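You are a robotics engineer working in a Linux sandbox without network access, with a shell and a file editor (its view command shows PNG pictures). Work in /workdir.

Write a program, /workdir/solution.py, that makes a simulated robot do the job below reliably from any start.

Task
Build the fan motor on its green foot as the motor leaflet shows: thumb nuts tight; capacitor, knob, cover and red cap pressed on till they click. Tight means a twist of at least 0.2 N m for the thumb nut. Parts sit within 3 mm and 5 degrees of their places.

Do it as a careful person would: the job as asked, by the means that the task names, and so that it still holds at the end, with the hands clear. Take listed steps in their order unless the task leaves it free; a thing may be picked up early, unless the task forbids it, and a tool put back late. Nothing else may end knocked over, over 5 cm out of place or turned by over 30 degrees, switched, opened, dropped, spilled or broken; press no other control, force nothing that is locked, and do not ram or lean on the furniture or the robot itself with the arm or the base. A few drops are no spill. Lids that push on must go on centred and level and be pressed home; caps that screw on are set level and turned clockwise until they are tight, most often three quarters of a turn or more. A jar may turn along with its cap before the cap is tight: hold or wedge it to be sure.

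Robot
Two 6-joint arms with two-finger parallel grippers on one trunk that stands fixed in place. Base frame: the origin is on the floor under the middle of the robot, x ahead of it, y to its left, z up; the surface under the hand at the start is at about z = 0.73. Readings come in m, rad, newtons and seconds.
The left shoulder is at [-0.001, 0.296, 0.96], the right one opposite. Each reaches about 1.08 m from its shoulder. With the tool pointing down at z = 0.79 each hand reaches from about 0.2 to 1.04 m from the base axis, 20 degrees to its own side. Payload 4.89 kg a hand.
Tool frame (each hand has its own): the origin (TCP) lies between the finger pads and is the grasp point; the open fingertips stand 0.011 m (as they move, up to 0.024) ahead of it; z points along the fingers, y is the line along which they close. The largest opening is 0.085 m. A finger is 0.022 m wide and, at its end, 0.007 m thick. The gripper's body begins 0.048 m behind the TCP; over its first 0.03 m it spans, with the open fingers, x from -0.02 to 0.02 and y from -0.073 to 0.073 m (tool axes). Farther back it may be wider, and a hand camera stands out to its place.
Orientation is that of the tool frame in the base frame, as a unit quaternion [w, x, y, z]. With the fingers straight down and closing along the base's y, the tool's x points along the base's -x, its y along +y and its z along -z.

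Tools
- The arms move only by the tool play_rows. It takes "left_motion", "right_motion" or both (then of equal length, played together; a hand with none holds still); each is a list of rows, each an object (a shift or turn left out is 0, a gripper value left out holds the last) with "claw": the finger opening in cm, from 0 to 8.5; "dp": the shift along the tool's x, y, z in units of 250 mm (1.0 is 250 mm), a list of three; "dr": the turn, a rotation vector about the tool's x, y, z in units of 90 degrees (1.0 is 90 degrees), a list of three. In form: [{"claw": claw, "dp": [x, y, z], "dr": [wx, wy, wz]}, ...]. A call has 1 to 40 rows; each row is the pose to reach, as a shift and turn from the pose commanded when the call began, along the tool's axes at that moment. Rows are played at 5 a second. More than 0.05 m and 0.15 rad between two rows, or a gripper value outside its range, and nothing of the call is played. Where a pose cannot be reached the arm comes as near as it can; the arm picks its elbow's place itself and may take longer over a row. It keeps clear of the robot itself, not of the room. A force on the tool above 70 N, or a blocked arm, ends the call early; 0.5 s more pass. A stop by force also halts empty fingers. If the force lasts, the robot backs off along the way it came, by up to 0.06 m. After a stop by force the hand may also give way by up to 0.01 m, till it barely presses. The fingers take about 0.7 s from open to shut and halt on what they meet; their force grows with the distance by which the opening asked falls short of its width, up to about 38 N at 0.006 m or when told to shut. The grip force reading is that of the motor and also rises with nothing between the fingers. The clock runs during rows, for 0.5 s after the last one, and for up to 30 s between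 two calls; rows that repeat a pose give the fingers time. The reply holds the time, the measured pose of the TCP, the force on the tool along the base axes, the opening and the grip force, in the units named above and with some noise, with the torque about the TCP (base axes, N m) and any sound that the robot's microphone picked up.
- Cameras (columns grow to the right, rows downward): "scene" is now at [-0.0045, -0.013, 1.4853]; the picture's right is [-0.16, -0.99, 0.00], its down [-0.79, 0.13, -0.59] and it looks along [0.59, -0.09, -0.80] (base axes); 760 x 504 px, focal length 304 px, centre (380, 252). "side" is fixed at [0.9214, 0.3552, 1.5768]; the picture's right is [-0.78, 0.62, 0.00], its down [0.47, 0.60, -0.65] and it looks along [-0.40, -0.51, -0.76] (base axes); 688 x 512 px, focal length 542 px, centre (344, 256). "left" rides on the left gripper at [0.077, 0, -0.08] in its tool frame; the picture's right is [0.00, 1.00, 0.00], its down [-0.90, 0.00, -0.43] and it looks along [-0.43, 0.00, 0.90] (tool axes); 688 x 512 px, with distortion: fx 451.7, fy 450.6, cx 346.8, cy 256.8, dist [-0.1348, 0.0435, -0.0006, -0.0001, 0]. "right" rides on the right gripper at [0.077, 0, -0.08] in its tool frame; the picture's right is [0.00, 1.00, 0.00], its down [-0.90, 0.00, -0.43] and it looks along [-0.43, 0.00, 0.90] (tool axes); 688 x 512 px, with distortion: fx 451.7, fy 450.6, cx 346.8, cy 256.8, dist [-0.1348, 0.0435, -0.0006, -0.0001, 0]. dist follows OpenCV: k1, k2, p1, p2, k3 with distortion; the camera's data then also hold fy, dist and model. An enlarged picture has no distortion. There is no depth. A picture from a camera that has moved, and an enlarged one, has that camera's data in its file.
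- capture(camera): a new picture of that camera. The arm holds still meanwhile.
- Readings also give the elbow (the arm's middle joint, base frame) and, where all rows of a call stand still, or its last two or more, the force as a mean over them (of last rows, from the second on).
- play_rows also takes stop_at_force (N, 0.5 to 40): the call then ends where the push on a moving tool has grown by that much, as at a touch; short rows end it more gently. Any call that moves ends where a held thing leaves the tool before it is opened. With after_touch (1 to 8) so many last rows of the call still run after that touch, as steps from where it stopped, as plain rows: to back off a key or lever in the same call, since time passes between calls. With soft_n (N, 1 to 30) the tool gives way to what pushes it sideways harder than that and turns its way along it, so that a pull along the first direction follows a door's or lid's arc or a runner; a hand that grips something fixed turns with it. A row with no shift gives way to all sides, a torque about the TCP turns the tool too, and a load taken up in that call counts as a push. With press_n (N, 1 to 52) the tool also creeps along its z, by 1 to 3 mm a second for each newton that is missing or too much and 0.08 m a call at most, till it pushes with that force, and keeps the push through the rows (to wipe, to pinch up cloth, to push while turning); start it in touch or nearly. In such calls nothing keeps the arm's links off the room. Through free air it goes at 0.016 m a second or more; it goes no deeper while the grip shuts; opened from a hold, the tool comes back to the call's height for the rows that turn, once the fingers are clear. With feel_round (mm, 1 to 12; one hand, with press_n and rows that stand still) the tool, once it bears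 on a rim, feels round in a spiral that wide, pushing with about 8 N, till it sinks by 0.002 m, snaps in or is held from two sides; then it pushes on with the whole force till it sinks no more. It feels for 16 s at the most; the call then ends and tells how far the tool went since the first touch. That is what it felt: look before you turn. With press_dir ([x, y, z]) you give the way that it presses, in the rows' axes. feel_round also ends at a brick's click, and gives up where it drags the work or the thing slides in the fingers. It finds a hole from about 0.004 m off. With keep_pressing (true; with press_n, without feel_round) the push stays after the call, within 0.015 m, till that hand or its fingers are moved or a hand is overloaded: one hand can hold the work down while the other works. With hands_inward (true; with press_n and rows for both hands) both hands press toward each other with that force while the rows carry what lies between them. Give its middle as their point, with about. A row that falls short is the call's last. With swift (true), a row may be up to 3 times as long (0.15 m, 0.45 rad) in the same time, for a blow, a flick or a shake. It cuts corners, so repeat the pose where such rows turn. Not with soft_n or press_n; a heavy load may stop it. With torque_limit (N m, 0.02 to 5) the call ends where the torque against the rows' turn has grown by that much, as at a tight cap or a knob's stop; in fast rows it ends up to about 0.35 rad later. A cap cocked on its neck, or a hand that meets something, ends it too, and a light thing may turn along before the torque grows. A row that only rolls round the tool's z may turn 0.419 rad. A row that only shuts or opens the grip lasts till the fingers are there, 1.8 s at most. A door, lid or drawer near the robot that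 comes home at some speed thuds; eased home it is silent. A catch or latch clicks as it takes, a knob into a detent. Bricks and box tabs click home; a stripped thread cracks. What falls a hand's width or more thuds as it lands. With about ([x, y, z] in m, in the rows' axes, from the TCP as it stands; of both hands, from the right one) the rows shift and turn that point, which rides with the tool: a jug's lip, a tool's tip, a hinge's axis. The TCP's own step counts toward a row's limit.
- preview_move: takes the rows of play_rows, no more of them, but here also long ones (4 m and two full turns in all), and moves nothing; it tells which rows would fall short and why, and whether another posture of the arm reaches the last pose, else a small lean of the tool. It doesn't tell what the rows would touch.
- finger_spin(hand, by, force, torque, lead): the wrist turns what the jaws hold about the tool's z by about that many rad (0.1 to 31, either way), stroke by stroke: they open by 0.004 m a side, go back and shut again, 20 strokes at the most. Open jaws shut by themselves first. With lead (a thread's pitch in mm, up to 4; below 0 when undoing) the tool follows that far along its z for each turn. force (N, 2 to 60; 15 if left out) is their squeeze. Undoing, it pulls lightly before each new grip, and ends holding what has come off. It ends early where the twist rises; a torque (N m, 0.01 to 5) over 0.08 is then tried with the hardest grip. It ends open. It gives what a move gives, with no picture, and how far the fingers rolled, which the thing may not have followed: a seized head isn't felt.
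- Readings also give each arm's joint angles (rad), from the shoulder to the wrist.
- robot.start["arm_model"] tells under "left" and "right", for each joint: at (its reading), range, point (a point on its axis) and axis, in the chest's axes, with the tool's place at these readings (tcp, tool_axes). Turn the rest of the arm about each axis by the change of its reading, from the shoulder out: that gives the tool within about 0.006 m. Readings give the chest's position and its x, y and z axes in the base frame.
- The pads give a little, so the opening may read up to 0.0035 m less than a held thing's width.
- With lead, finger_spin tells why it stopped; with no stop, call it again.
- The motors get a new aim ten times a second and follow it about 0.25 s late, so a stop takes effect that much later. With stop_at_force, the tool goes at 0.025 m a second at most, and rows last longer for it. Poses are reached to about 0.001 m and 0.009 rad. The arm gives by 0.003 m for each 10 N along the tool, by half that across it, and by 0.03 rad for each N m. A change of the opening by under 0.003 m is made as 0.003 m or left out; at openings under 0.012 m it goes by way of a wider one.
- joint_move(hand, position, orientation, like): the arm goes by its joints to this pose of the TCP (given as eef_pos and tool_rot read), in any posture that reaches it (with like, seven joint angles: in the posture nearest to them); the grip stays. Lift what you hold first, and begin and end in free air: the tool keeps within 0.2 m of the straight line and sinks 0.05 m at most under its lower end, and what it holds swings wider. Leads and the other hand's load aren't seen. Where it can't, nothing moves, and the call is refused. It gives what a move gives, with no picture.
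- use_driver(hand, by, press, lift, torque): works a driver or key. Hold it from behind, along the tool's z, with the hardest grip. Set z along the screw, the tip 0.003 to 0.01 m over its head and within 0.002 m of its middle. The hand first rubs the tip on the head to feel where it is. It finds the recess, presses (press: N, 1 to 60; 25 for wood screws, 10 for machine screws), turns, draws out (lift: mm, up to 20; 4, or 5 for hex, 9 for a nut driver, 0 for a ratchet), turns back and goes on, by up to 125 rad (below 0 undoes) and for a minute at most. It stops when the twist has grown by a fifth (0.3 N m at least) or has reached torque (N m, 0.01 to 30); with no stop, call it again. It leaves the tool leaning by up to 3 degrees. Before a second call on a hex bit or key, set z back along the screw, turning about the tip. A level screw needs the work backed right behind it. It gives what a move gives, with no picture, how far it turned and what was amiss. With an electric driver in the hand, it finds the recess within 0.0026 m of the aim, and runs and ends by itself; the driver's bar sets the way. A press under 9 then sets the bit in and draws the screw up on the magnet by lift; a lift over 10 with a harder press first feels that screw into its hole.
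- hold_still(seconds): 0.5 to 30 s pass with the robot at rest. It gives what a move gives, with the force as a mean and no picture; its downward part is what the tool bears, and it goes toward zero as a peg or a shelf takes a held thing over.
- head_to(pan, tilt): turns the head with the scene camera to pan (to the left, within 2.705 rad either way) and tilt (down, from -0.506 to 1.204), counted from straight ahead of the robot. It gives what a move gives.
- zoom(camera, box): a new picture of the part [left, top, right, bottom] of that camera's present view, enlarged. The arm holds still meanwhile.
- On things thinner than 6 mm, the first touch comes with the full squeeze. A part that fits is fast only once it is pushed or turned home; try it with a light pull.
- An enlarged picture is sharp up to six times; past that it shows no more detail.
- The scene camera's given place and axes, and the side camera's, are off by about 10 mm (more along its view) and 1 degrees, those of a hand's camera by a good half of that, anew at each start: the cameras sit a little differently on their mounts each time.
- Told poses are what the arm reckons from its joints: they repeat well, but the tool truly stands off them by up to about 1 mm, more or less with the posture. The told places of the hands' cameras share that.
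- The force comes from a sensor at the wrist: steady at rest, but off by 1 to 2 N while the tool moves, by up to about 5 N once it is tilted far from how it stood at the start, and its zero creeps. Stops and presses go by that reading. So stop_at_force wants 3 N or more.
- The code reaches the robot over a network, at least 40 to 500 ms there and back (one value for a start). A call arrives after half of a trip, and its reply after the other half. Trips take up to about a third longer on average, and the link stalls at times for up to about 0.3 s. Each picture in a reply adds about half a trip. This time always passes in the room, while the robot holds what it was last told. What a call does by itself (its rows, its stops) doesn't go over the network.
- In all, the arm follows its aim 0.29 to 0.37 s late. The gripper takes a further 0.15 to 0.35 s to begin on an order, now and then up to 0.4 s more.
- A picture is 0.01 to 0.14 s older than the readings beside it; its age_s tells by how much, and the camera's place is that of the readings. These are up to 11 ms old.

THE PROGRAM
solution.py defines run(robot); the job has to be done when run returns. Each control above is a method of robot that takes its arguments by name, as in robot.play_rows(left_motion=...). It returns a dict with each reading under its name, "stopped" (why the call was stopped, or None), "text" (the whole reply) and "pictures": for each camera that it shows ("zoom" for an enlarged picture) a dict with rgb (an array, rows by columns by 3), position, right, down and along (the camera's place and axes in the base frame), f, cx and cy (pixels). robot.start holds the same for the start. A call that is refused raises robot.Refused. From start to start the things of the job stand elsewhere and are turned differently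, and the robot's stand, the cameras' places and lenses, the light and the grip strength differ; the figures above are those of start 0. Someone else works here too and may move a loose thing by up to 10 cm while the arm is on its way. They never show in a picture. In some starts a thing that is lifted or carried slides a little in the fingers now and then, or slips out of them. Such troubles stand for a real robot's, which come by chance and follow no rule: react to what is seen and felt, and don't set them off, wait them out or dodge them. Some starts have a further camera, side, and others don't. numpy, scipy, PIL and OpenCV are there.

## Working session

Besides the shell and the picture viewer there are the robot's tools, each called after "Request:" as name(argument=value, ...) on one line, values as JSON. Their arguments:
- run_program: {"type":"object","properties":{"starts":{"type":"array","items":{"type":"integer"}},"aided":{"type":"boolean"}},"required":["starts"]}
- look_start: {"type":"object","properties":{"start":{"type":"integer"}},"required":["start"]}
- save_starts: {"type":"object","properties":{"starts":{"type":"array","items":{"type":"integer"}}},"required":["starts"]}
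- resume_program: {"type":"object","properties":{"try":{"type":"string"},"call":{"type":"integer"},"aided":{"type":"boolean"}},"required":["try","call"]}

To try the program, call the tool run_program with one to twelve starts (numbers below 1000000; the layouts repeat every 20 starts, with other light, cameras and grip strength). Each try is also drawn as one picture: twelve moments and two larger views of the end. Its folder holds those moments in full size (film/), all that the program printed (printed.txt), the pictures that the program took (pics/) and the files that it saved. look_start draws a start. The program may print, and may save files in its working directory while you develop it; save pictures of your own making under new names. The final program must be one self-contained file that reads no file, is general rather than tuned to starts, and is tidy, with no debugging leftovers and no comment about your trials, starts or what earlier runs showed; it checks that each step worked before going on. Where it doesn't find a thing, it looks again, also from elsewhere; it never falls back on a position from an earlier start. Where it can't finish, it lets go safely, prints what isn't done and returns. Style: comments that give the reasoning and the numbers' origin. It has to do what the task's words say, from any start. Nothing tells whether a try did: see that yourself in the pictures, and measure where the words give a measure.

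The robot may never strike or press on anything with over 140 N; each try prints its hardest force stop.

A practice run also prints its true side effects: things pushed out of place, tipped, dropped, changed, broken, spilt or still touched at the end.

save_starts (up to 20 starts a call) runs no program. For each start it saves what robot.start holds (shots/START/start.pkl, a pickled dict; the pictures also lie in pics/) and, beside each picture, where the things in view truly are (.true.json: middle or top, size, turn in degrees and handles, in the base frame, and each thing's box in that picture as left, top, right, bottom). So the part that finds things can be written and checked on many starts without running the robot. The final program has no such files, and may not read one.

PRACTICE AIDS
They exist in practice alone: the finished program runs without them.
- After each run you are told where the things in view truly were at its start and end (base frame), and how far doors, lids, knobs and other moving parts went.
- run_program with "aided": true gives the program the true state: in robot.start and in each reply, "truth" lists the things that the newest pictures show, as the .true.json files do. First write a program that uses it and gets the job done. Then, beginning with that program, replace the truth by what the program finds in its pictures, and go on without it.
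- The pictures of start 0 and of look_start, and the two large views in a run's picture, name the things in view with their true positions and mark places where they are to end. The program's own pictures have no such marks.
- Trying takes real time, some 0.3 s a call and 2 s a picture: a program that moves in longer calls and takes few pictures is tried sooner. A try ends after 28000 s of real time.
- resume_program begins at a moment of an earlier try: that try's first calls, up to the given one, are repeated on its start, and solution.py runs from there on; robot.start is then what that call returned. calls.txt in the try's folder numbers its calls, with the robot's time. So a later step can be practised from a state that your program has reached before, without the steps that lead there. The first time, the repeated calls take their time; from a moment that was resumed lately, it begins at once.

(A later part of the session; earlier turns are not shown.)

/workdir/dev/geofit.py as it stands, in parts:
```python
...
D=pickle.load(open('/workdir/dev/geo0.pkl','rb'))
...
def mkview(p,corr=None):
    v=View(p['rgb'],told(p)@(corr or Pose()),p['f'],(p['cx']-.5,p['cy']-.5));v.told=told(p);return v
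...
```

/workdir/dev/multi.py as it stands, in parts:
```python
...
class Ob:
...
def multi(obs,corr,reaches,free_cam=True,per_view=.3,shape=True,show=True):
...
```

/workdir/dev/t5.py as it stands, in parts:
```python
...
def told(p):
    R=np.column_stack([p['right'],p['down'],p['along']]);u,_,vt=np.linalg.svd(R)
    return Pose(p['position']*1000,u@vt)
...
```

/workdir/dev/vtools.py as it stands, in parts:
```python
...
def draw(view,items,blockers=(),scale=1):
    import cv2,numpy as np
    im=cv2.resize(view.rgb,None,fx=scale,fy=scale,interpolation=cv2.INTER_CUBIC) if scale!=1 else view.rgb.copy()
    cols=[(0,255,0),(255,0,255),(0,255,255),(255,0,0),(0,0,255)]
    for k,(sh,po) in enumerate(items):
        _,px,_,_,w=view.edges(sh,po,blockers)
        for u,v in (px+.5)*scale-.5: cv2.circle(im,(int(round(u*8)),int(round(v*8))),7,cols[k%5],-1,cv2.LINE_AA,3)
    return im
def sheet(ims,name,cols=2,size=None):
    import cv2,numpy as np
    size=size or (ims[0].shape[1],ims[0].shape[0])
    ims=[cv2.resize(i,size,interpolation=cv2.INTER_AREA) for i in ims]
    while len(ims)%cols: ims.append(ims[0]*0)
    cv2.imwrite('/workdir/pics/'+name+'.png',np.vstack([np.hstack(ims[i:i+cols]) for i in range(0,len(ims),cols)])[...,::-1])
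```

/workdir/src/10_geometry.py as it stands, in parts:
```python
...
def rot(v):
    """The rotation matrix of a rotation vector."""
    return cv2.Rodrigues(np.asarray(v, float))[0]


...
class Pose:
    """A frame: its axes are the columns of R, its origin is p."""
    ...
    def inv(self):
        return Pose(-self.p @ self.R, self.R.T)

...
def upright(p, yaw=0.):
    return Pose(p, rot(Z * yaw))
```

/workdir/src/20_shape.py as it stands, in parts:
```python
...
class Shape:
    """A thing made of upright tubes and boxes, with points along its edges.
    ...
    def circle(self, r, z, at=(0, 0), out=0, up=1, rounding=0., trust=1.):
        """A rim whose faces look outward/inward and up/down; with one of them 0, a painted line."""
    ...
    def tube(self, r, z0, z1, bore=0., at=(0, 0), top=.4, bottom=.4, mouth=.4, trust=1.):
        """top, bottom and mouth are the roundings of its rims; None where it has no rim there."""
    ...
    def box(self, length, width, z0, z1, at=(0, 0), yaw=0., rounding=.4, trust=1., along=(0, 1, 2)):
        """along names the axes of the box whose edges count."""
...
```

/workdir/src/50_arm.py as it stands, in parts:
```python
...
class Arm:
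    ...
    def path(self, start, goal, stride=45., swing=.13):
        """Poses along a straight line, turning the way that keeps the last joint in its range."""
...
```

```bash
cd /workdir; cat $(ls -d runs/* | tail -1)/log.txt | grep -v zoom | cut -c1-260 | sed -n 12,200p
```

```text
#19 [32s +1.6] play_rows {} L n=11 claw=-1.00 t=40.9 p=[573.7 -73.7 907. ] f=[0.6, 1.0, 0.4] tq=[-0.11, 0.07, -0.02] w=85.2 g=0.1
#21 [35s +1.6] play_rows {} L n=11 claw=-1.00 t=44.3 p=[ 576.1 -121.4  906.7] f=[0.1, 0.0, 0.1] tq=[-0.02, 0.02, 0.0] w=85.2 g=0.0
calibrated left [560.93 -59.36 729.66] lean [ 0. -0.] yaw 0.1 [ 2.77  1.49 -1.63] [-0.03 -0.96  0.1 ] 0.580159364857784
== state 0 after call 22
#23 [37s +0.6] preview_move {}
       ok
plan black end shield cost 1.51 gaps 1.5 10.9 pick [391.     2.   755.68] lean [-0.  0.] yaw -26.0 put [560.93 -59.36 779.8 ] lean [ 0. -0.] yaw 0.1
#24 [40s +3.2] play_rows {} L n=24 claw=4.41 t=51.1 p=[391.    1.9 801.4] f=[0.3, -0.2, -0.1] tq=[0.03, 0.05, 0.0] w=44.4 g=0.1
seen [392.11   2.08 729.85] lean [-0.02 -0.07] yaw -116.4 moved [ 1.11  0.08 -0.15] support 0.61
#26 [42s +1.2] play_rows {} L n=2 claw=-1.00 t=52.8 p=[391.9   1.9 779.6] f=[-0.3, 0.0, -0.1] tq=[-0.01, -0.04, 0.0] w=44.4 g=0.1
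#27 [43s +1.1] play_rows {'stop_at_force': 6} L n=2 claw=-1.00 t=54.8 p=[392.1   2.4 755.9] f=[0.0, 0.2, 0.1] tq=[-0.03, -0.01, 0.01] w=44.4 g=0.0
at grasp: err [0.03 0.32 0.37] True
#28 [46s +2.3] play_rows {} L n=2 claw=0.00 t=57.3 p=[392.1   2.5 756.1] f=[-0.2, 0.0, 0.0] tq=[0.0, -0.02, 0.0] w=40.8 g=37.3
held y off -0.38 width 40.800000000000004
#29 [47s +1.6] play_rows {} L n=2 claw=-1.00 t=58.5 p=[392.6   2.3 786.1] f=[-0.1, 0.1, -1.8] tq=[-0.01, -0.01, -0.01] w=40.8 g=37.5
#30 [51s +3.4] play_rows {} L n=10 claw=-1.00 t=61.3 p=[560.8 -59.9 877.3] f=[0.2, 0.4, -0.9] tq=[-0.06, 0.05, 0.0] w=40.8 g=36.8
in hand: shift [-0.54  0.88  0.15] turn [ 0.13 -0.19 -0.03] support 0.62
foot: shift [-0.27  0.15  0.07] turn 0.05 support 0.63
#33 [54s +1.4] play_rows {} L n=2 claw=-1.00 t=63.3 p=[559.9 -59.8 872.3] f=[0.0, -0.3, -0.8] tq=[0.04, 0.0, 0.01] w=40.8 g=36.7
over entry: err [-0.15  0.35  0.06]
#34 [61s +6.5] play_rows {'stop_at_force': 6} L n=4 claw=-1.00 t=68.0 p=[560.2 -60.5 782.2] f=[-0.1, 0.9, 1.0] tq=[-0.17, -0.05, 0.0] w=40.8 g=36.8
       stopped in row 4 (left hand): the force on the tool changed by as much as was asked; the commanded pose now lies on the row's line, as far along as the tool got
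down: ok False part rel. seat [0.25 0.12 1.61] force [-0.1  0.9  1. ]
#35 [62s +1.6] play_rows {} L n=2 claw=4.41 t=69.7 p=[560.2 -60.5 782.1] f=[-0.1, 0.4, 0.7] tq=[-0.06, -0.03, 0.0] w=44.4 g=0.0
#36 [63s +1.1] play_rows {} L n=4 claw=-1.00 t=71.3 p=[559.7 -60.5 913. ] f=[-0.5, 0.2, 0.0] tq=[-0.01, -0.07, -0.01] w=44.4 g=0.0
after: rel. seat [ 0.81 -0.02  1.08] tilt 0.5 support 0.53
== state 1 after call 37
#38 [67s +2.6] play_rows {} L n=16 claw=-1.00 t=75.7 p=[ 420.6  521.  1148.2] f=[0.0, -0.3, -0.1] tq=[0.04, 0.0, -0.01] w=44.4 g=0.1
#39 [69s +1.0] preview_move {}
       ok
plan bearing cost 3.43 gaps 5.1 0.7 pick [ 689.   -151.    759.22] lean [-0.  0.] yaw 15.0 put [560.66 -59.21 788.4 ] lean [ 0. -0.] yaw 15.2
#40 [71s +1.7] play_rows {} R n=14 claw=4.19 t=81.1 p=[ 687.8 -150.8  787.1] f=[-0.2, -0.1, 0.4] tq=[0.0, -0.04, 0.0] w=42.0 g=0.0
seen [ 689.94 -151.03  730.19] lean [-0.02 -0.02] yaw 0.0 moved [ 0.94 -0.03  0.19] support 0.87
#42 [73s +0.7] play_rows {} R n=2 claw=-1.00 t=82.7 p=[ 689.8 -151.4  767.6] f=[-0.2, -0.3, 0.4] tq=[0.03, -0.03, 0.0] w=42.0 g=0.0
#43 [74s +0.9] play_rows {'stop_at_force': 6} R n=2 claw=-1.00 t=84.0 p=[ 689.9 -150.8  758.5] f=[-0.3, 0.5, 1.1] tq=[-0.07, -0.04, 0.0] w=42.0 g=0.1
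at grasp: err [-0.03  0.22 -0.91] True
#44 [75s +1.2] play_rows {} R n=2 claw=0.00 t=85.9 p=[ 689.9 -150.8  758.8] f=[-0.1, 0.5, 1.7] tq=[-0.06, -0.02, 0.0] w=31.9 g=37.5
held y off -0.25 width 31.9
#45 [76s +0.9] play_rows {} R n=2 claw=-1.00 t=87.1 p=[ 690.2 -150.8  789.2] f=[-0.2, 0.0, -0.2] tq=[-0.02, -0.03, -0.02] w=31.9 g=38.1
#46 [79s +2.8] play_rows {} R n=11 claw=-1.00 t=90.1 p=[559.4 -58.8 800.8] f=[-0.4, -0.6, 0.0] tq=[0.07, -0.05, 0.0] w=31.9 g=37.2
in hand: shift [ 0.25  0.12 -0.24] turn [-0.04  0.18  0.  ] support 0.87
foot: shift [ 0.2  -0.7   0.21] turn -0.10 support 0.65
#49 [82s +1.2] play_rows {} R n=2 claw=-1.00 t=92.1 p=[560.3 -60.2 795.6] f=[-0.3, 0.0, 0.1] tq=[0.0, -0.04, 0.01] w=31.9 g=38.0
over entry: err [-0.78 -0.21 -0.16]
#50 [84s +1.8] play_rows {'stop_at_force': 6} R n=2 claw=-1.00 t=93.5 p=[561.6 -60.1 789.8] f=[0.3, 0.1, 0.4] tq=[0.0, 0.05, 0.0] w=31.9 g=37.8
       stopped in row 2 (right hand): the force on the tool changed by as much as was asked; the commanded pose now lies on the row's line, as far along as the tool got
down: ok False part rel. seat [ 0.5  -0.17  2.04] force [0.3 0.1 0.4]
#51 [85s +1.4] play_rows {} R n=2 claw=3.79 t=95.1 p=[561.6 -60.1 789.8] f=[0.1, 0.0, 0.7] tq=[-0.01, 0.03, 0.0] w=37.6 g=0.1
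#52 [86s +0.8] play_rows {} R n=4 claw=-1.00 t=96.7 p=[562.2 -60.3 913.8] f=[-0.3, 0.3, 0.1] tq=[-0.06, -0.05, -0.01] w=37.6 g=0.0
after: rel. seat [ 0.22 -0.09  1.95] tilt 0.6 support 0.88
== state 2 after call 53
#54 [89s +1.8] play_rows {} R n=13 claw=-1.00 t=100.5 p=[ 419.1 -518.6 1152.2] f=[-0.5, 0.1, 0.0] tq=[-0.02, -0.07, -0.02] w=37.6 g=0.2
#55 [90s +0.4] preview_move {}
       ok
plan stator cost 1.50 gaps 1.9 9.4 pick [425.8  189.5  762.57] lean [-0.  0.] yaw -6.6 put [560.87 -59.91 799.47] lean [ 0. -0.] yaw 0.1
#56 [91s +1.6] play_rows {} L n=14 claw=8.50 t=105.0 p=[425.3 189.6 807. ] f=[-0.3, 0.3, 0.4] tq=[-0.05, -0.03, -0.01] w=85.2 g=0.1
seen [425.62 189.87 730.07] lean [-0.05  0.  ] yaw -96.6 moved [-0.18  0.37  0.07] support 0.60
#58 [93s +0.8] play_rows {} L n=2 claw=-1.00 t=106.6 p=[425.4 189.2 785.7] f=[0.0, 0.2, 0.3] tq=[-0.02, 0.0, 0.0] w=85.2 g=0.0
#59 [94s +1.2] play_rows {'stop_at_force': 6} L n=2 claw=-1.00 t=108.5 p=[425.5 190.4 762.5] f=[-0.5, 0.2, 0.5] tq=[-0.02, -0.08, 0.01] w=85.2 g=0.1
at grasp: err [-0.12  0.49 -0.14] True
#60 [96s +1.6] play_rows {} L n=2 claw=0.00 t=110.9 p=[425.6 190.4 762.9] f=[-1.2, 0.1, 1.5] tq=[-0.07, -0.05, -0.07] w=80.8 g=37.9
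held y off -0.47 width 80.8
#61 [97s +1.2] play_rows {} L n=2 claw=-1.00 t=112.1 p=[425.5 190.5 793.1] f=[-0.1, 0.4, -6.5] tq=[-0.05, -0.04, -0.01] w=80.8 g=37.6
#62 [100s +3.1] play_rows {} L n=12 claw=-1.00 t=115.4 p=[558.2 -60.8 872.1] f=[0.1, 0.0, -5.6] tq=[0.01, 0.02, 0.01] w=80.8 g=37.2
in hand: shift [-0.11  0.68 -0.19] turn [ 0.12 -0.07 -0.02] support 0.56
foot: shift [-0.04  0.77  0.03] turn 0.00 support 0.65
#65 [104s +1.4] play_rows {} L n=2 claw=-1.00 t=117.3 p=[560.6 -60.3 867.4] f=[-0.4, -0.1, -5.9] tq=[0.01, -0.06, 0.01] w=80.8 g=38.1
over entry: err [-0.08 -0.43  0.18]
#66 [107s +3.4] play_rows {'stop_at_force': 6} L n=3 claw=-1.00 t=121.2 p=[560.5 -59.4 801.2] f=[-0.3, -0.3, -5.7] tq=[0.03, -0.02, 0.03] w=80.8 g=37.7
       stopped in row 3 (left hand): the force on the tool changed by as much as was asked; the commanded pose now lies on the row's line, as far along as the tool got
down: ok False part rel. seat [-0.24 -0.15  1.62] force [-0.3 -0.3 -5.7]
#67 [109s +1.6] play_rows {} L n=2 claw=8.50 t=122.8 p=[560.6 -59.3 801.3] f=[-0.4, 0.0, -0.1] tq=[0.0, -0.06, 0.01] w=85.2 g=0.1
#68 [110s +1.0] play_rows {} L n=4 claw=-1.00 t=124.4 p=[560.2 -58.1 902.4] f=[-0.3, -0.1, -0.6] tq=[0.02, -0.04, -0.01] w=85.2 g=0.1
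after: rel. seat [-0.13 -0.26  0.7 ] tilt 0.3 support 0.55
== state 3 after call 69
#70 [111s +0.3] preview_move {}
       ok
plan rotor cost 0.31 gaps 9.0 23.7 pick [662.  -29.  846.7] lean [-0.  0.] yaw -30.0 put [560.82 -59.14 867.67] lean [-0. -0.] yaw -44.9
#71 [112s +1.1] play_rows {} L n=6 claw=2.98 t=127.2 p=[658.9 -29.4 903.4] f=[-0.5, 0.1, -0.2] tq=[-0.02, -0.07, 0.01] w=30.0 g=0.0
seen [662.62 -28.39 729.89] lean [-0.17  0.05] yaw 0.0 moved [ 0.62  0.61 -0.11] support 0.70
#73 [114s +0.6] play_rows {} L n=2 claw=-1.00 t=128.8 p=[663.1 -28.2 882.8] f=[-0.5, -0.1, 0.3] tq=[0.0, -0.07, 0.02] w=30.0 g=0.0
#74 [115s +1.1] play_rows {'stop_at_force': 6} L n=2 claw=-1.00 t=131.3 p=[662.4 -28.1 847. ] f=[0.0, 0.7, 0.3] tq=[-0.1, 0.01, 0.01] w=30.0 g=0.1
at grasp: err [-0.31 -0.06  0.42] True
#75 [116s +1.3] play_rows {} L n=2 claw=0.00 t=133.1 p=[662.4 -28.  847.2] f=[0.2, 0.6, 0.5] tq=[-0.08, 0.02, 0.01] w=11.5 g=38.2
held y off 0.12 width 11.5
#76 [117s +0.8] play_rows {} L n=2 claw=-1.00 t=134.3 p=[662.7 -28.1 876.7] f=[0.4, 0.3, -3.8] tq=[-0.04, 0.06, -0.01] w=11.5 g=37.6
#77 [119s +1.9] play_rows {} L n=8 claw=-1.00 t=136.8 p=[557.7 -59.1 900.8] f=[-0.3, -0.3, -2.9] tq=[0.06, -0.04, 0.01] w=11.5 g=38.0
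in hand: shift [-0.05  0.3  -0.32] turn [ 0.58 -0.14  0.  ] support 0.67
foot: shift [ 0.08 -0.11  0.  ] turn -0.00 support 0.54
#80 [122s +1.0] play_rows {} L n=2 claw=-1.00 t=138.8 p=[559.9 -60.4 896. ] f=[-0.2, 0.4, -3.1] tq=[-0.05, -0.03, 0.01] w=11.5 g=37.5
over entry: err [ 0.06 -0.14  0.04]
#81 [125s +3.0] play_rows {'stop_at_force': 6} L n=2 claw=-1.00 t=141.1 p=[560.4 -60.8 869.2] f=[-0.3, 0.0, -2.3] tq=[0.0, -0.06, 0.02] w=11.5 g=37.9
       stopped in row 2 (left hand): the force on the tool changed by as much as was asked; the commanded pose now lies on the row's line, as far along as the tool got
down: ok False part rel. seat [ 0.04 -0.42  1.24] force [-0.3  0.  -2.3]
#82 [126s +1.2] play_rows {} L n=2 claw=1.78 t=142.5 p=[560.4 -60.8 869.3] f=[-0.3, 0.1, 0.3] tq=[0.0, -0.04, 0.02] w=18.0 g=0.1
#83 [127s +0.7] play_rows {} L n=3 claw=-1.00 t=144.0 p=[560.2 -60.9 930.3] f=[-0.3, -0.2, -0.1] tq=[0.03, -0.06, 0.0] w=18.0 g=0.0
after: rel. seat [ 0.29 -0.54  0.85] tilt 0.3 support 0.72
== state 4 after call 84
#85 [129s +2.0] play_rows {} L n=16 claw=-1.00 t=148.3 p=[ 418.9  521.2 1145.3] f=[-0.1, -0.3, -0.2] tq=[0.04, -0.04, 0.0] w=18.0 g=0.0
#86 [131s +0.8] preview_move {}
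       ok
plan sleeve cost 1.14 gaps 5.2 3.6 pick [ 454.   -495.    760.03] lean [-0.  0.] yaw -30.0 put [560.91 -59.24 831.61] lean [-0. -0.] yaw 30.1
#87 [133s +1.9] play_rows {} R n=10 claw=2.96 t=152.4 p=[ 451.8 -493.9  791.1] f=[-0.4, 0.0, 0.5] tq=[-0.01, -0.06, 0.01] w=29.5 g=0.0
seen [ 454.35 -495.1   730.03] lean [-0.01 -0.  ] yaw 0.0 moved [ 0.35 -0.1   0.03] support 0.81
#89 [135s +0.6] play_rows {} R n=2 claw=-1.00 t=154.0 p=[ 454.1 -494.3  768.7] f=[-0.5, -0.5, 0.1] tq=[0.07, -0.08, 0.0] w=29.5 g=0.1
#90 [135s +0.7] play_rows {'stop_at_force': 6} R n=2 claw=-1.00 t=155.4 p=[ 454.3 -495.5  759.4] f=[-0.4, -0.3, 0.2] tq=[0.03, -0.05, 0.01] w=29.5 g=0.2
at grasp: err [-0.04 -0.4  -0.66] True
#91 [136s +1.0] play_rows {} R n=2 claw=0.00 t=157.0 p=[ 454.4 -495.5  759.4] f=[-0.4, -0.1, 0.7] tq=[0.01, -0.05, 0.0] w=19.9 g=37.4
held y off 0.38 width 19.900000000000002
#92 [137s +1.1] play_rows {} R n=2 claw=-1.00 t=158.2 p=[ 455.  -495.9  789.7] f=[0.3, 0.0, 0.0] tq=[-0.02, 0.04, -0.01] w=19.9 g=38.1
#93 [140s +2.4] play_rows {} R n=14 claw=-1.00 t=161.8 p=[560.7 -57.8 914.7] f=[0.1, -0.3, 0.8] tq=[0.05, 0.0, 0.0] w=19.9 g=37.9
in hand: shift [-0.59 -0.03 -0.14] turn [ 0.05 -1.48  0.02] support 0.73
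foot: shift [-0.46 -0.71  0.04] turn 0.21 support 0.64
#96 [143s +0.9] play_rows {} R n=2 claw=-1.00 t=163.8 p=[560.5 -59.9 908. ] f=[0.1, 0.0, -0.1] tq=[-0.01, 0.02, 0.0] w=19.9 g=37.9
over entry: err [-0.26 -0.21 -0.25]
#97 [147s +4.2] play_rows {'stop_at_force': 6} R n=3 claw=-1.00 t=167.9 p=[561.1 -59.4 833.3] f=[-0.2, -0.9, 0.6] tq=[0.11, 0.02, 0.0] w=19.9 g=38.0
       stopped in row 3 (right hand): the force on the tool changed by as much as was asked; the commanded pose now lies on the row's line, as far along as the tool got
down: ok False part rel. seat [ 0.51 -0.21  2.44] force [-0.2 -0.9  0.6]
#98 [148s +1.6] play_rows {} R n=2 claw=2.56 t=169.6 p=[561.  -59.5 833.4] f=[0.2, -0.7, 0.5] tq=[0.09, 0.02, -0.01] w=25.6 g=0.0
#99 [149s +0.7] play_rows {} R n=3 claw=-1.00 t=171.0 p=[560.5 -59.9 914.3] f=[-0.1, -0.4, 0.0] tq=[0.05, -0.04, -0.01] w=25.6 g=0.1
after: rel. seat [-0.13  0.28 -6.55] tilt 0.7 support 0.37
== state 5 after call 100
#101 [151s +0.6] preview_move {}
       ok
plan bearing cost 0.69 gaps 5.1 6.8 pick [ 646.   -306.    766.22] lean [-0.  0.] yaw 0.0 put [560.44 -59.96 838.34] lean [-0. -0.] yaw 30.3
#102 [153s +1.6] play_rows {} R n=10 claw=4.19 t=175.3 p=[ 644.3 -305.2  797. ] f=[0.0, 0.1, 0.4] tq=[0.0, -0.01, 0.0] w=41.5 g=0.0
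seen [ 646.57 -305.78  740.22] lean [-0.01 -0.02] yaw 0.0 moved [0.57 0.22 0.22] support 0.87
#104 [154s +0.6] play_rows {} R n=2 claw=-1.00 t=176.9 p=[ 646.4 -305.6  776.7] f=[0.2, 0.1, 0.1] tq=[-0.03, 0.02, 0.01] w=41.5 g=0.0
#105 [155s +0.8] play_rows {'stop_at_force': 6} R n=2 claw=-1.00 t=178.3 p=[ 646.4 -305.6  766.7] f=[0.5, -0.3, 0.6] tq=[0.04, 0.06, 0.02] w=41.5 g=0.1
at grasp: err [-0.16  0.17  0.27] True
#106 [156s +1.1] play_rows {} R n=2 claw=0.00 t=179.9 p=[ 646.4 -305.5  766.7] f=[0.4, 0.0, 0.8] tq=[-0.01, 0.09, 0.01] w=31.6 g=37.5
held y off -0.18 width 31.6
#107 [157s +1.1] play_rows {} R n=2 claw=-1.00 t=181.1 p=[ 646.9 -305.7  796.3] f=[-0.2, 0.1, -0.6] tq=[-0.03, -0.03, 0.0] w=31.6 g=37.8
#108 [160s +2.9] play_rows {} R n=10 claw=-1.00 t=184.0 p=[558.7 -59.1 911. ] f=[0.1, 0.4, 0.2] tq=[-0.05, 0.01, 0.0] w=31.6 g=37.8
in hand: shift [-0.46  0.28 -0.47] turn [ 0.03 -0.25  0.  ] support 0.80
foot: shift [ 0.56  0.3  -0.02] turn -0.30 support 0.65
#111 [163s +1.1] play_rows {} R n=2 claw=-1.00 t=185.9 p=[561.1 -60.4 904.6] f=[0.1, -0.7, 0.0] tq=[0.09, 0.01, 0.01] w=31.6 g=37.8
over entry: err [ 0.44 -0.32 -0.42]
#112 [170s +6.5] play_rows {'stop_at_force': 6} R n=3 claw=-1.00 t=189.6 p=[561.4 -59.3 840.2] f=[-0.6, -0.6, 1.7] tq=[-0.02, -0.01, -0.01] w=31.6 g=37.7
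       stopped in row 3 (right hand): the force on the tool changed by as much as was asked; the commanded pose now lies on the row's line, as far along as the tool got
down: ok False part rel. seat [0.85 0.31 2.08] force [-0.6 -0.6  1.7]
#113 [172s +2.0] play_rows {} R n=2 claw=3.79 t=191.2 p=[561.4 -59.4 840.2] f=[-0.1, 0.1, 0.9] tq=[-0.04, -0.02, -0.01] w=37.6 g=0.0
#114 [172s +0.7] play_rows {} R n=3 claw=-1.00 t=192.7 p=[561.1 -59.4 913.6] f=[0.3, -0.4, 0.5] tq=[0.04, 0.02, -0.02] w=37.6 g=0.1
after: rel. seat [-0.44  0.04  2.4 ] tilt 0.2 support 0.84
== state 6 after call 115
#116 [175s +2.1] play_rows {} R n=15 claw=-1.00 t=196.9 p=[ 417.7 -519.2 1148.6] f=[0.3, 0.2, 0.5] tq=[-0.05, 0.04, -0.01] w=37.6 g=0.0
#117 [176s +0.3] preview_move {}
       ok
plan silver end shield cost 1.09 gaps 2.4 7.8 pick [531.   122.   787.71] lean [-0.  0.] yaw -35.0 put [561.   -59.66 854.25] lean [-0. -0.] yaw -30.0
#118 [177s +1.6] play_rows {} L n=13 claw=3.58 t=200.7 p=[528.7 120.3 818.9] f=[0.0, 0.1, 0.3] tq=[0.0, 0.0, 0.01] w=36.0 g=0.1
seen [531.62 122.51 729.76] lean [ 0.02 -0.01] yaw -4.6 moved [ 0.62  0.51 -0.24] support 0.71
#120 [179s +0.9] play_rows {} L n=2 claw=-1.00 t=202.3 p=[532.2 122.6 799.3] f=[-0.6, 0.0, -0.3] tq=[0.0, -0.09, 0.03] w=36.0 g=0.1
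#121 [180s +0.8] play_rows {'stop_at_force': 6} L n=2 claw=-1.00 t=203.8 p=[531.3 122.7 787.7] f=[-0.5, 0.1, 0.4] tq=[0.0, -0.07, 0.01] w=36.0 g=0.0
at grasp: err [-0.31  0.21  0.24] True
#122 [182s +1.4] play_rows {} L n=2 claw=0.00 t=205.6 p=[531.3 122.7 787.7] f=[-1.0, -0.1, 1.2] tq=[-0.07, 0.01, 0.0] w=24.8 g=37.5
held y off -0.00 width 24.8
#123 [183s +1.2] play_rows {} L n=2 claw=-1.00 t=206.8 p=[531.5 122.5 817.9] f=[-0.3, 0.1, -1.9] tq=[-0.01, -0.04, -0.01] w=24.8 g=37.9
#124 [185s +2.5] play_rows {} L n=10 claw=-1.00 t=209.7 p=[558.9 -59.6 911.5] f=[-0.3, -0.4, -1.3] tq=[0.07, -0.05, -0.01] w=24.0 g=37.9
in hand: shift [ 0.37  1.   -0.09] turn [-0.22 -0.21  3.39] support 0.41
foot: shift [0.26 0.36 0.02] turn -0.17 support 0.54
#127 [189s +1.3] play_rows {} L n=2 claw=-1.00 t=211.7 p=[560.4 -61.1 905.9] f=[-0.5, -0.2, -1.3] tq=[0.04, -0.07, 0.0] w=24.0 g=37.9
over entry: err [-0.69 -1.01  0.03]
#128 [191s +2.3] play_rows {'stop_at_force': 6} L n=3 claw=-1.00 t=213.0 p=[561.  -60.3 900.8] f=[-1.0, 0.0, 1.5] tq=[0.0, -0.09, 0.01] w=24.0 g=38.0
       stopped in row 1 (left hand): the force on the tool changed by as much as was asked; the commanded pose now lies on the row's line, as far along as the tool got
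down: ok False part rel. seat [ 0.32 -0.12 46.38] force [-1.   0.   1.5]
stuck
in hand: shift [ 0.08 -0.23 -0.1 ] turn [ 0.21  0.34 -0.02] support 0.41
== state end after call 129
```

```bash
cd /workdir; cat > dev/dv.py <<'EOF'
import sys,glob,cv2,numpy as np,os
# dv.py [run] a b c-d ... : contact sheet of dbg pictures
args=sys.argv[1:]
run=sorted(glob.glob('/workdir/runs/*'))[-1]
if args and args[0].startswith('r'): run=glob.glob('/workdir/runs/%03d_*'%int(args[0][1:]))[0];args=args[1:]
fs=sorted(glob.glob(run+'/dbg/*'))
if not args: print(' '.join(os.path.basename(f)[:-4] for f in fs));sys.exit()
sel=[]
for a in args:
    if a[0].isdigit():
        lo,_,hi=a.partition('-');sel+=[f for f in fs if int(lo)<=int(os.path.basename(f)[:3])<=int(hi or lo)]
    elif a[0]=='-': sel+=fs[int(a):]
    else: sel+=[f for f in fs if a in os.path.basename(f)]
cols=2 if len(sel)<=4 else 3 if len(sel)<=9 else 4
size={2:(688,512),3:(500,372),4:(380,283)}[cols]
ims=[cv2.resize(cv2.imread(f),size,interpolation=cv2.INTER_AREA) for f in sel]
while len(ims)%cols: ims.append(ims[0]*0)
cv2.imwrite('/workdir/pics/t.png',np.vstack([np.hstack(ims[i:i+cols]) for i in range(0,len(ims),cols)]))
EOF
python dev/dv.py; python dev/dv.py 4 5 16 20-22 28-30
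```

```text
001_cal 002_cal 003_pick_black_end_shield 004_held_black_end_shield 005_foot 006_built_black_end_shield 007_pick_bearing 008_held_bearing 009_foot 010_built_bearing 011_pick_stator 012_held_stator 013_foot 014_built_stator 015_pick_rotor 016_held_rotor 017_foot 018_built_rotor 019_pick_sleeve 020_held_sleeve 021_foot 022_built_sleeve 023_pick_bearing 024_held_bearing 025_foot 026_built_bearing 027_pick_silver_end_shield 028_held_silver_end_shield 029_foot 030_stuck_silver_end_shield
```

View /workdir/pics/t.png

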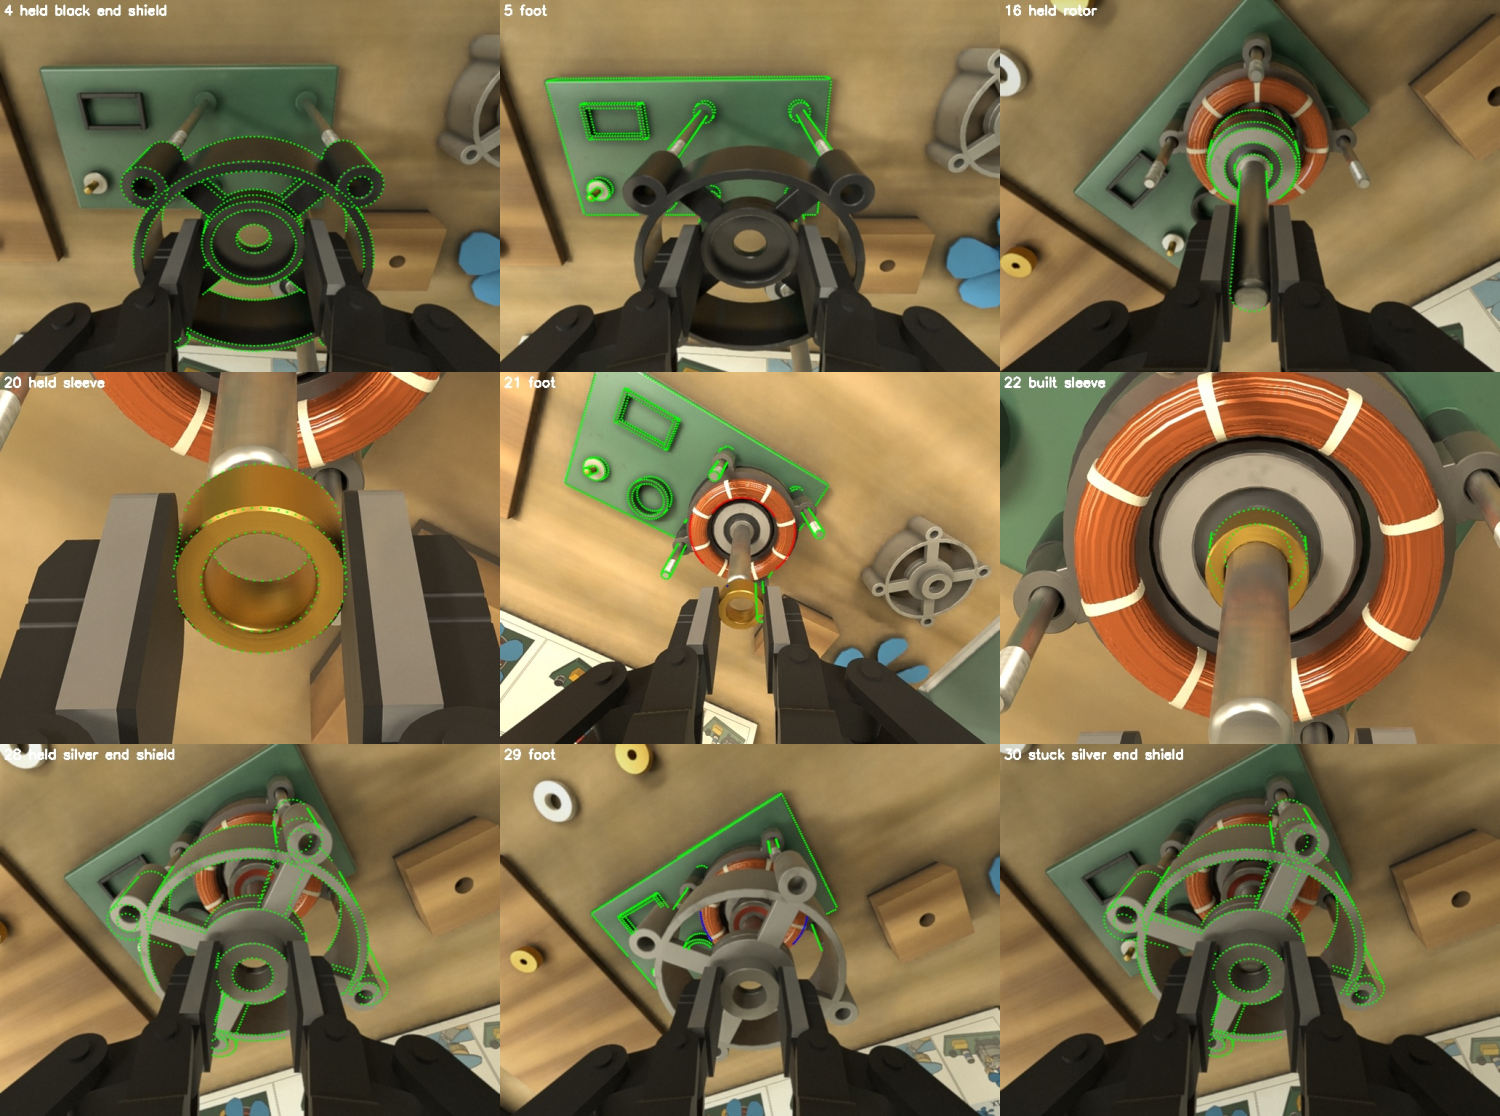

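```bash
cd /workdir; cat runs/009_start0/pics/003_zoom.json; echo; ls runs/009_start0/pics | head -20; cat > dev/t6.py <<'EOF'
from multi import *
vs=lambda *ks:[mkview(p) for k in ks for p in D[k]]
rad=np.radians
cL=Pose((2.5,2.1,-2.1),rot(rad([.04,-.88,.14])));cR=Pose((3.4,4.4,-2.1),rot(rad([-.1,.35,.54])))
def foot2(L=198,W=108,cy=-44.6,z0=2,H=17,s=33.2,sr=2.8,sh=114.6,br=6.83,bh=26,rx=27.9,ry=-74.3,rr=16.46,ri=12.9,rh=29.1,px=27.95,py=-122.55,pr=8.83,ph=22.4,kr=2.9,kh=35,fx=-26.6,fy=-98.4,fl=42.9,fw=24.9,ft=2.67,fh=23.3,ro=1.,th=100.):
    S=Shape(2.).box(W,L,z0,H,(0,cy),rounding=ro)
    for a,b in itertools.product((-1,1),repeat=2):
        S.tube(br,H,bh,at=(a*s,b*s),bottom=0).tube(sr,bh,sh,at=(a*s,b*s),top=1.2,bottom=None).circle(sr,th,(a*s,b*s),out=1,up=0)
    S.tube(rr,H,rh,ri,(rx,ry),bottom=0,mouth=.8).tube(pr,H,ph,at=(px,py),bottom=0).tube(kr,ph,kh,at=(px,py),top=1.,bottom=0)
    for a in(-1,1):
        S.box(ft,fl-2*ft,H,fh,(fx+a*(fw-ft)/2,fy),along=(1,)).box(fw,ft,H,fh,(fx,fy+a*(fl-ft)/2))
    return S
P=pickle.load(open('parL.pkl','rb'))
obs=[Ob('black',black,upright((392,2,730),rad(-116)),vs('black end shield'),fix=('R','H'),**{k:v for k,v in P['black'][0].items()}),
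Ob('silver',silver,upright((531.6,122.5,730),rad(-5)),vs('silver end shield'),fix=('R','bh','H'),**P['silver'][0]),
Ob('rotor',rotor,upright((662.6,-28.4,730)),vs('rotor'),fix=('H',),**P['rotor'][0]),
Ob('foot',foot2,upright((561,-59.5,730)),vs('foot','foot1','foot2'))]
c=multi(obs,cL,[3,2,2,1.5,1.5,1,1,.7,.7,.5,.5,.5])
o=obs[-1]
sheet([draw(v,[(o.build(**o.par),o.pose)]) for v in (o.views[1],o.views[3],o.views[7],o.views[12])],'t',2)
o=Ob('foot',foot2,upright((561,-59.5,730)),vs('foot','foot1','foot2'),fix=('bh',))
c=multi([o],cL,[3,2,2,1.5,1.5,1,1,.7,.7,.5,.5,.5])
o=Ob('foot',foot2,upright((561,-59.5,730)),vs('footR'),fix=('bh',))
c=multi([o],cR,[3,2,2,1.5,1.5,1,1,.7,.7,.5,.5,.5])
EOF
cd dev; python t6.py
```

```text
000_left.json
000_left.png
000_right.json
000_right.png
000_scene.json
000_scene.png
000_side.json
000_side.png
004_zoom.json
004_zoom.png
006_zoom.json
006_zoom.png
009_zoom.json
009_zoom.png
011_zoom.json
011_zoom.png
014_zoom.json
014_zoom.png
018_zoom.json
018_zoom.png
black sup 0.69 [392.13   1.99 730.  ] yaw -116.5 off 0.56 R=42.00, ri=38.59, H=24.00, e=46.79, er=7.19, eb=3.56, hr=20.45, hb=17.42, hh=10.08, fl=5.43, hole=7.08, sw=9.89, sh=5.00
silver sup 0.76 [531.62 122.26 730.  ] yaw -4.7 off 0.44 R=42.00, ri=38.53, H=31.92, e=46.81, er=7.18, eb=3.50, hr=20.55, hz=21.10, br=12.93, bb=6.88, bh=42.00, sw=10.07
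rotor sup 0.75 [662.83 -28.27 730.  ] yaw -0.0 off 0.27 s=5.87, H=125.00, R=21.76, z0=28.15, z1=44.91, er=20.03, eb=12.96, ez=48.44, cr=8.58, cz=50.70
foot sup 0.66 [560.87 -59.36 730.  ] yaw -0.0 off 0.67 L=199.49, W=109.79, cy=-44.56, z0=0.68, H=16.08, s=33.10, sr=2.79, sh=113.18, br=6.97, bh=24.89, rx=28.02, ry=-74.21, rr=16.52, ri=12.73, rh=27.57, px=28.13, py=-122.42, pr=8.99, ph=20.89, kr=2.88, kh=33.57, fx=-26.24, fy=-98.30, fl=43.02, fw=25.09, ft=2.91, fh=21.68, ro=4.18, th=96.28
corr [ 2.52  2.44 -2.1 ] [ 0.1  -0.87  0.14]
foot sup 0.67 [560.78 -59.53 730.  ] yaw 0.1 off 0.48 L=198.17, W=109.05, cy=-44.31, z0=1.73, H=17.06, s=32.92, sr=2.78, sh=113.46, br=6.95, bh=26.00, rx=27.92, ry=-73.81, rr=16.43, ri=12.67, rh=28.49, px=27.99, py=-121.75, pr=8.92, ph=21.86, kr=2.88, kh=34.48, fx=-26.08, fy=-97.78, fl=42.76, fw=24.92, ft=2.84, fh=22.62, ro=3.84, th=96.61
corr [ 2.18  2.31 -1.05] [ 0.02 -0.81  0.05]
foot sup 0.72 [560.37 -59.97 730.  ] yaw 0.1 off 0.42 L=197.73, W=109.49, cy=-44.17, z0=0.15, H=17.12, s=32.85, sr=2.77, sh=113.90, br=6.82, bh=26.00, rx=27.81, ry=-73.70, rr=16.36, ri=12.75, rh=28.85, px=27.80, py=-121.42, pr=8.69, ph=22.52, kr=2.84, kh=35.20, fx=-26.01, fy=-97.59, fl=42.87, fw=24.97, ft=2.98, fh=22.92, ro=3.49, th=96.98
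corr [ 3.43  5.55 -0.86] [0.03 0.34 0.62]cat: runs/009_start0/pics/003_zoom.json: No such file or directory
```

View /workdir/pics/t.png

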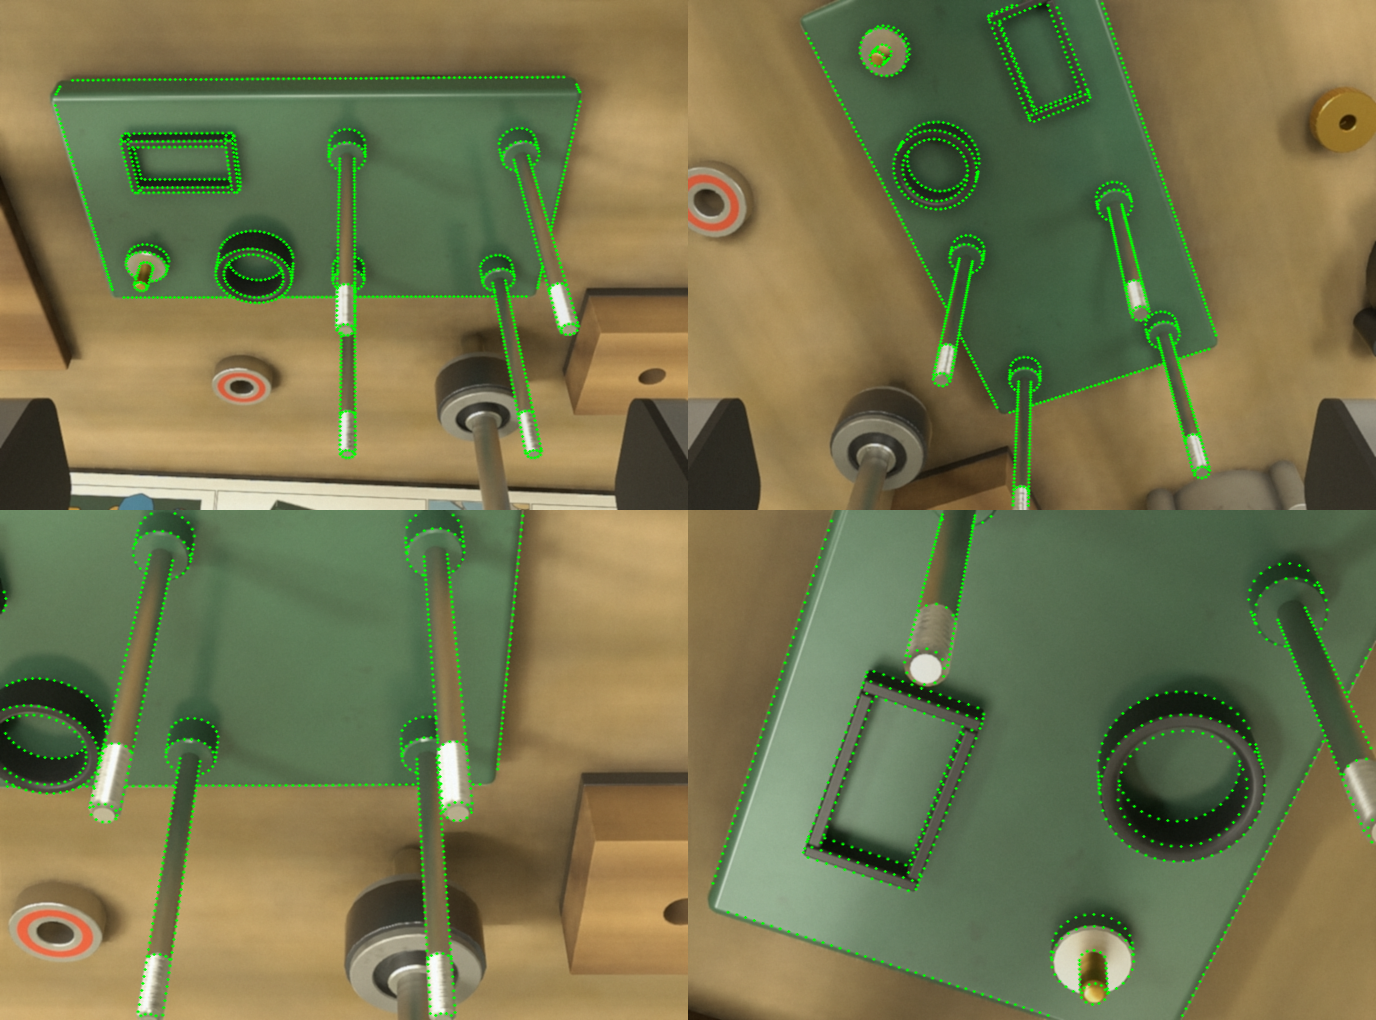

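```bash
cd /workdir; cat runs/009_start0/pics/004_zoom.json; echo; cat runs/009_start0/pics/000_left.json; echo; cat > dev/t7.py <<'EOF'
from multi import *
rad=np.radians
G=pickle.load(open('geo1.pkl','rb'))
sheet([np.clip(cv2.resize(p['rgb'][280:512,144:544],None,fx=2,fy=2,interpolation=cv2.INTER_CUBIC)*1.5,0,255).astype(np.uint8) for p in G['self'][1:]]+[np.clip(cv2.resize(G['self'][0]['rgb'][280:512,0:400],None,fx=2,fy=2,interpolation=cv2.INTER_CUBIC)*1.5,0,255).astype(np.uint8)],'t',2)
for p in G['self']:
    m=Pose(p['p']*1000,p['R']).inv()@told(p);print(m.p,p['w'],p['f'],p['cx'],p['cy'])
EOF
cd dev; python t7.py
```

```text
{"position": [0.6225, -0.1829, 0.9864], "right": [-0.8074, -0.59, 0.0046], "down": [-0.5311, 0.7303, 0.4296], "along": [-0.2568, 0.3444, -0.903], "f": 488.8, "cx": 349.9, "cy": 253.4, "age_s": 0.03}
{"position": [0.4838, 0.0254, 1.123], "right": [-0.0006, 1.0, -0.0004], "down": [0.9029, 0.0007, 0.4299], "along": [0.4299, -0.0, -0.9029], "f": 451.7, "cx": 346.8, "cy": 256.8, "fy": 450.6, "dist": [-0.1348, 0.0435, -0.0006, -0.0001, 0], "model": "radial", "age_s": 0.049}
[ 77.14   0.19 -80.17] 0.0852 405.4 344.9 255.0
[ 77.14   0.19 -80.17] 0.0452 405.4 344.9 255.0
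[ 77.14   0.19 -80.27] 0.0252 405.4 344.9 255.0
[ 77.14   0.19 -80.27] 0.0 405.4 344.9 255.0
```

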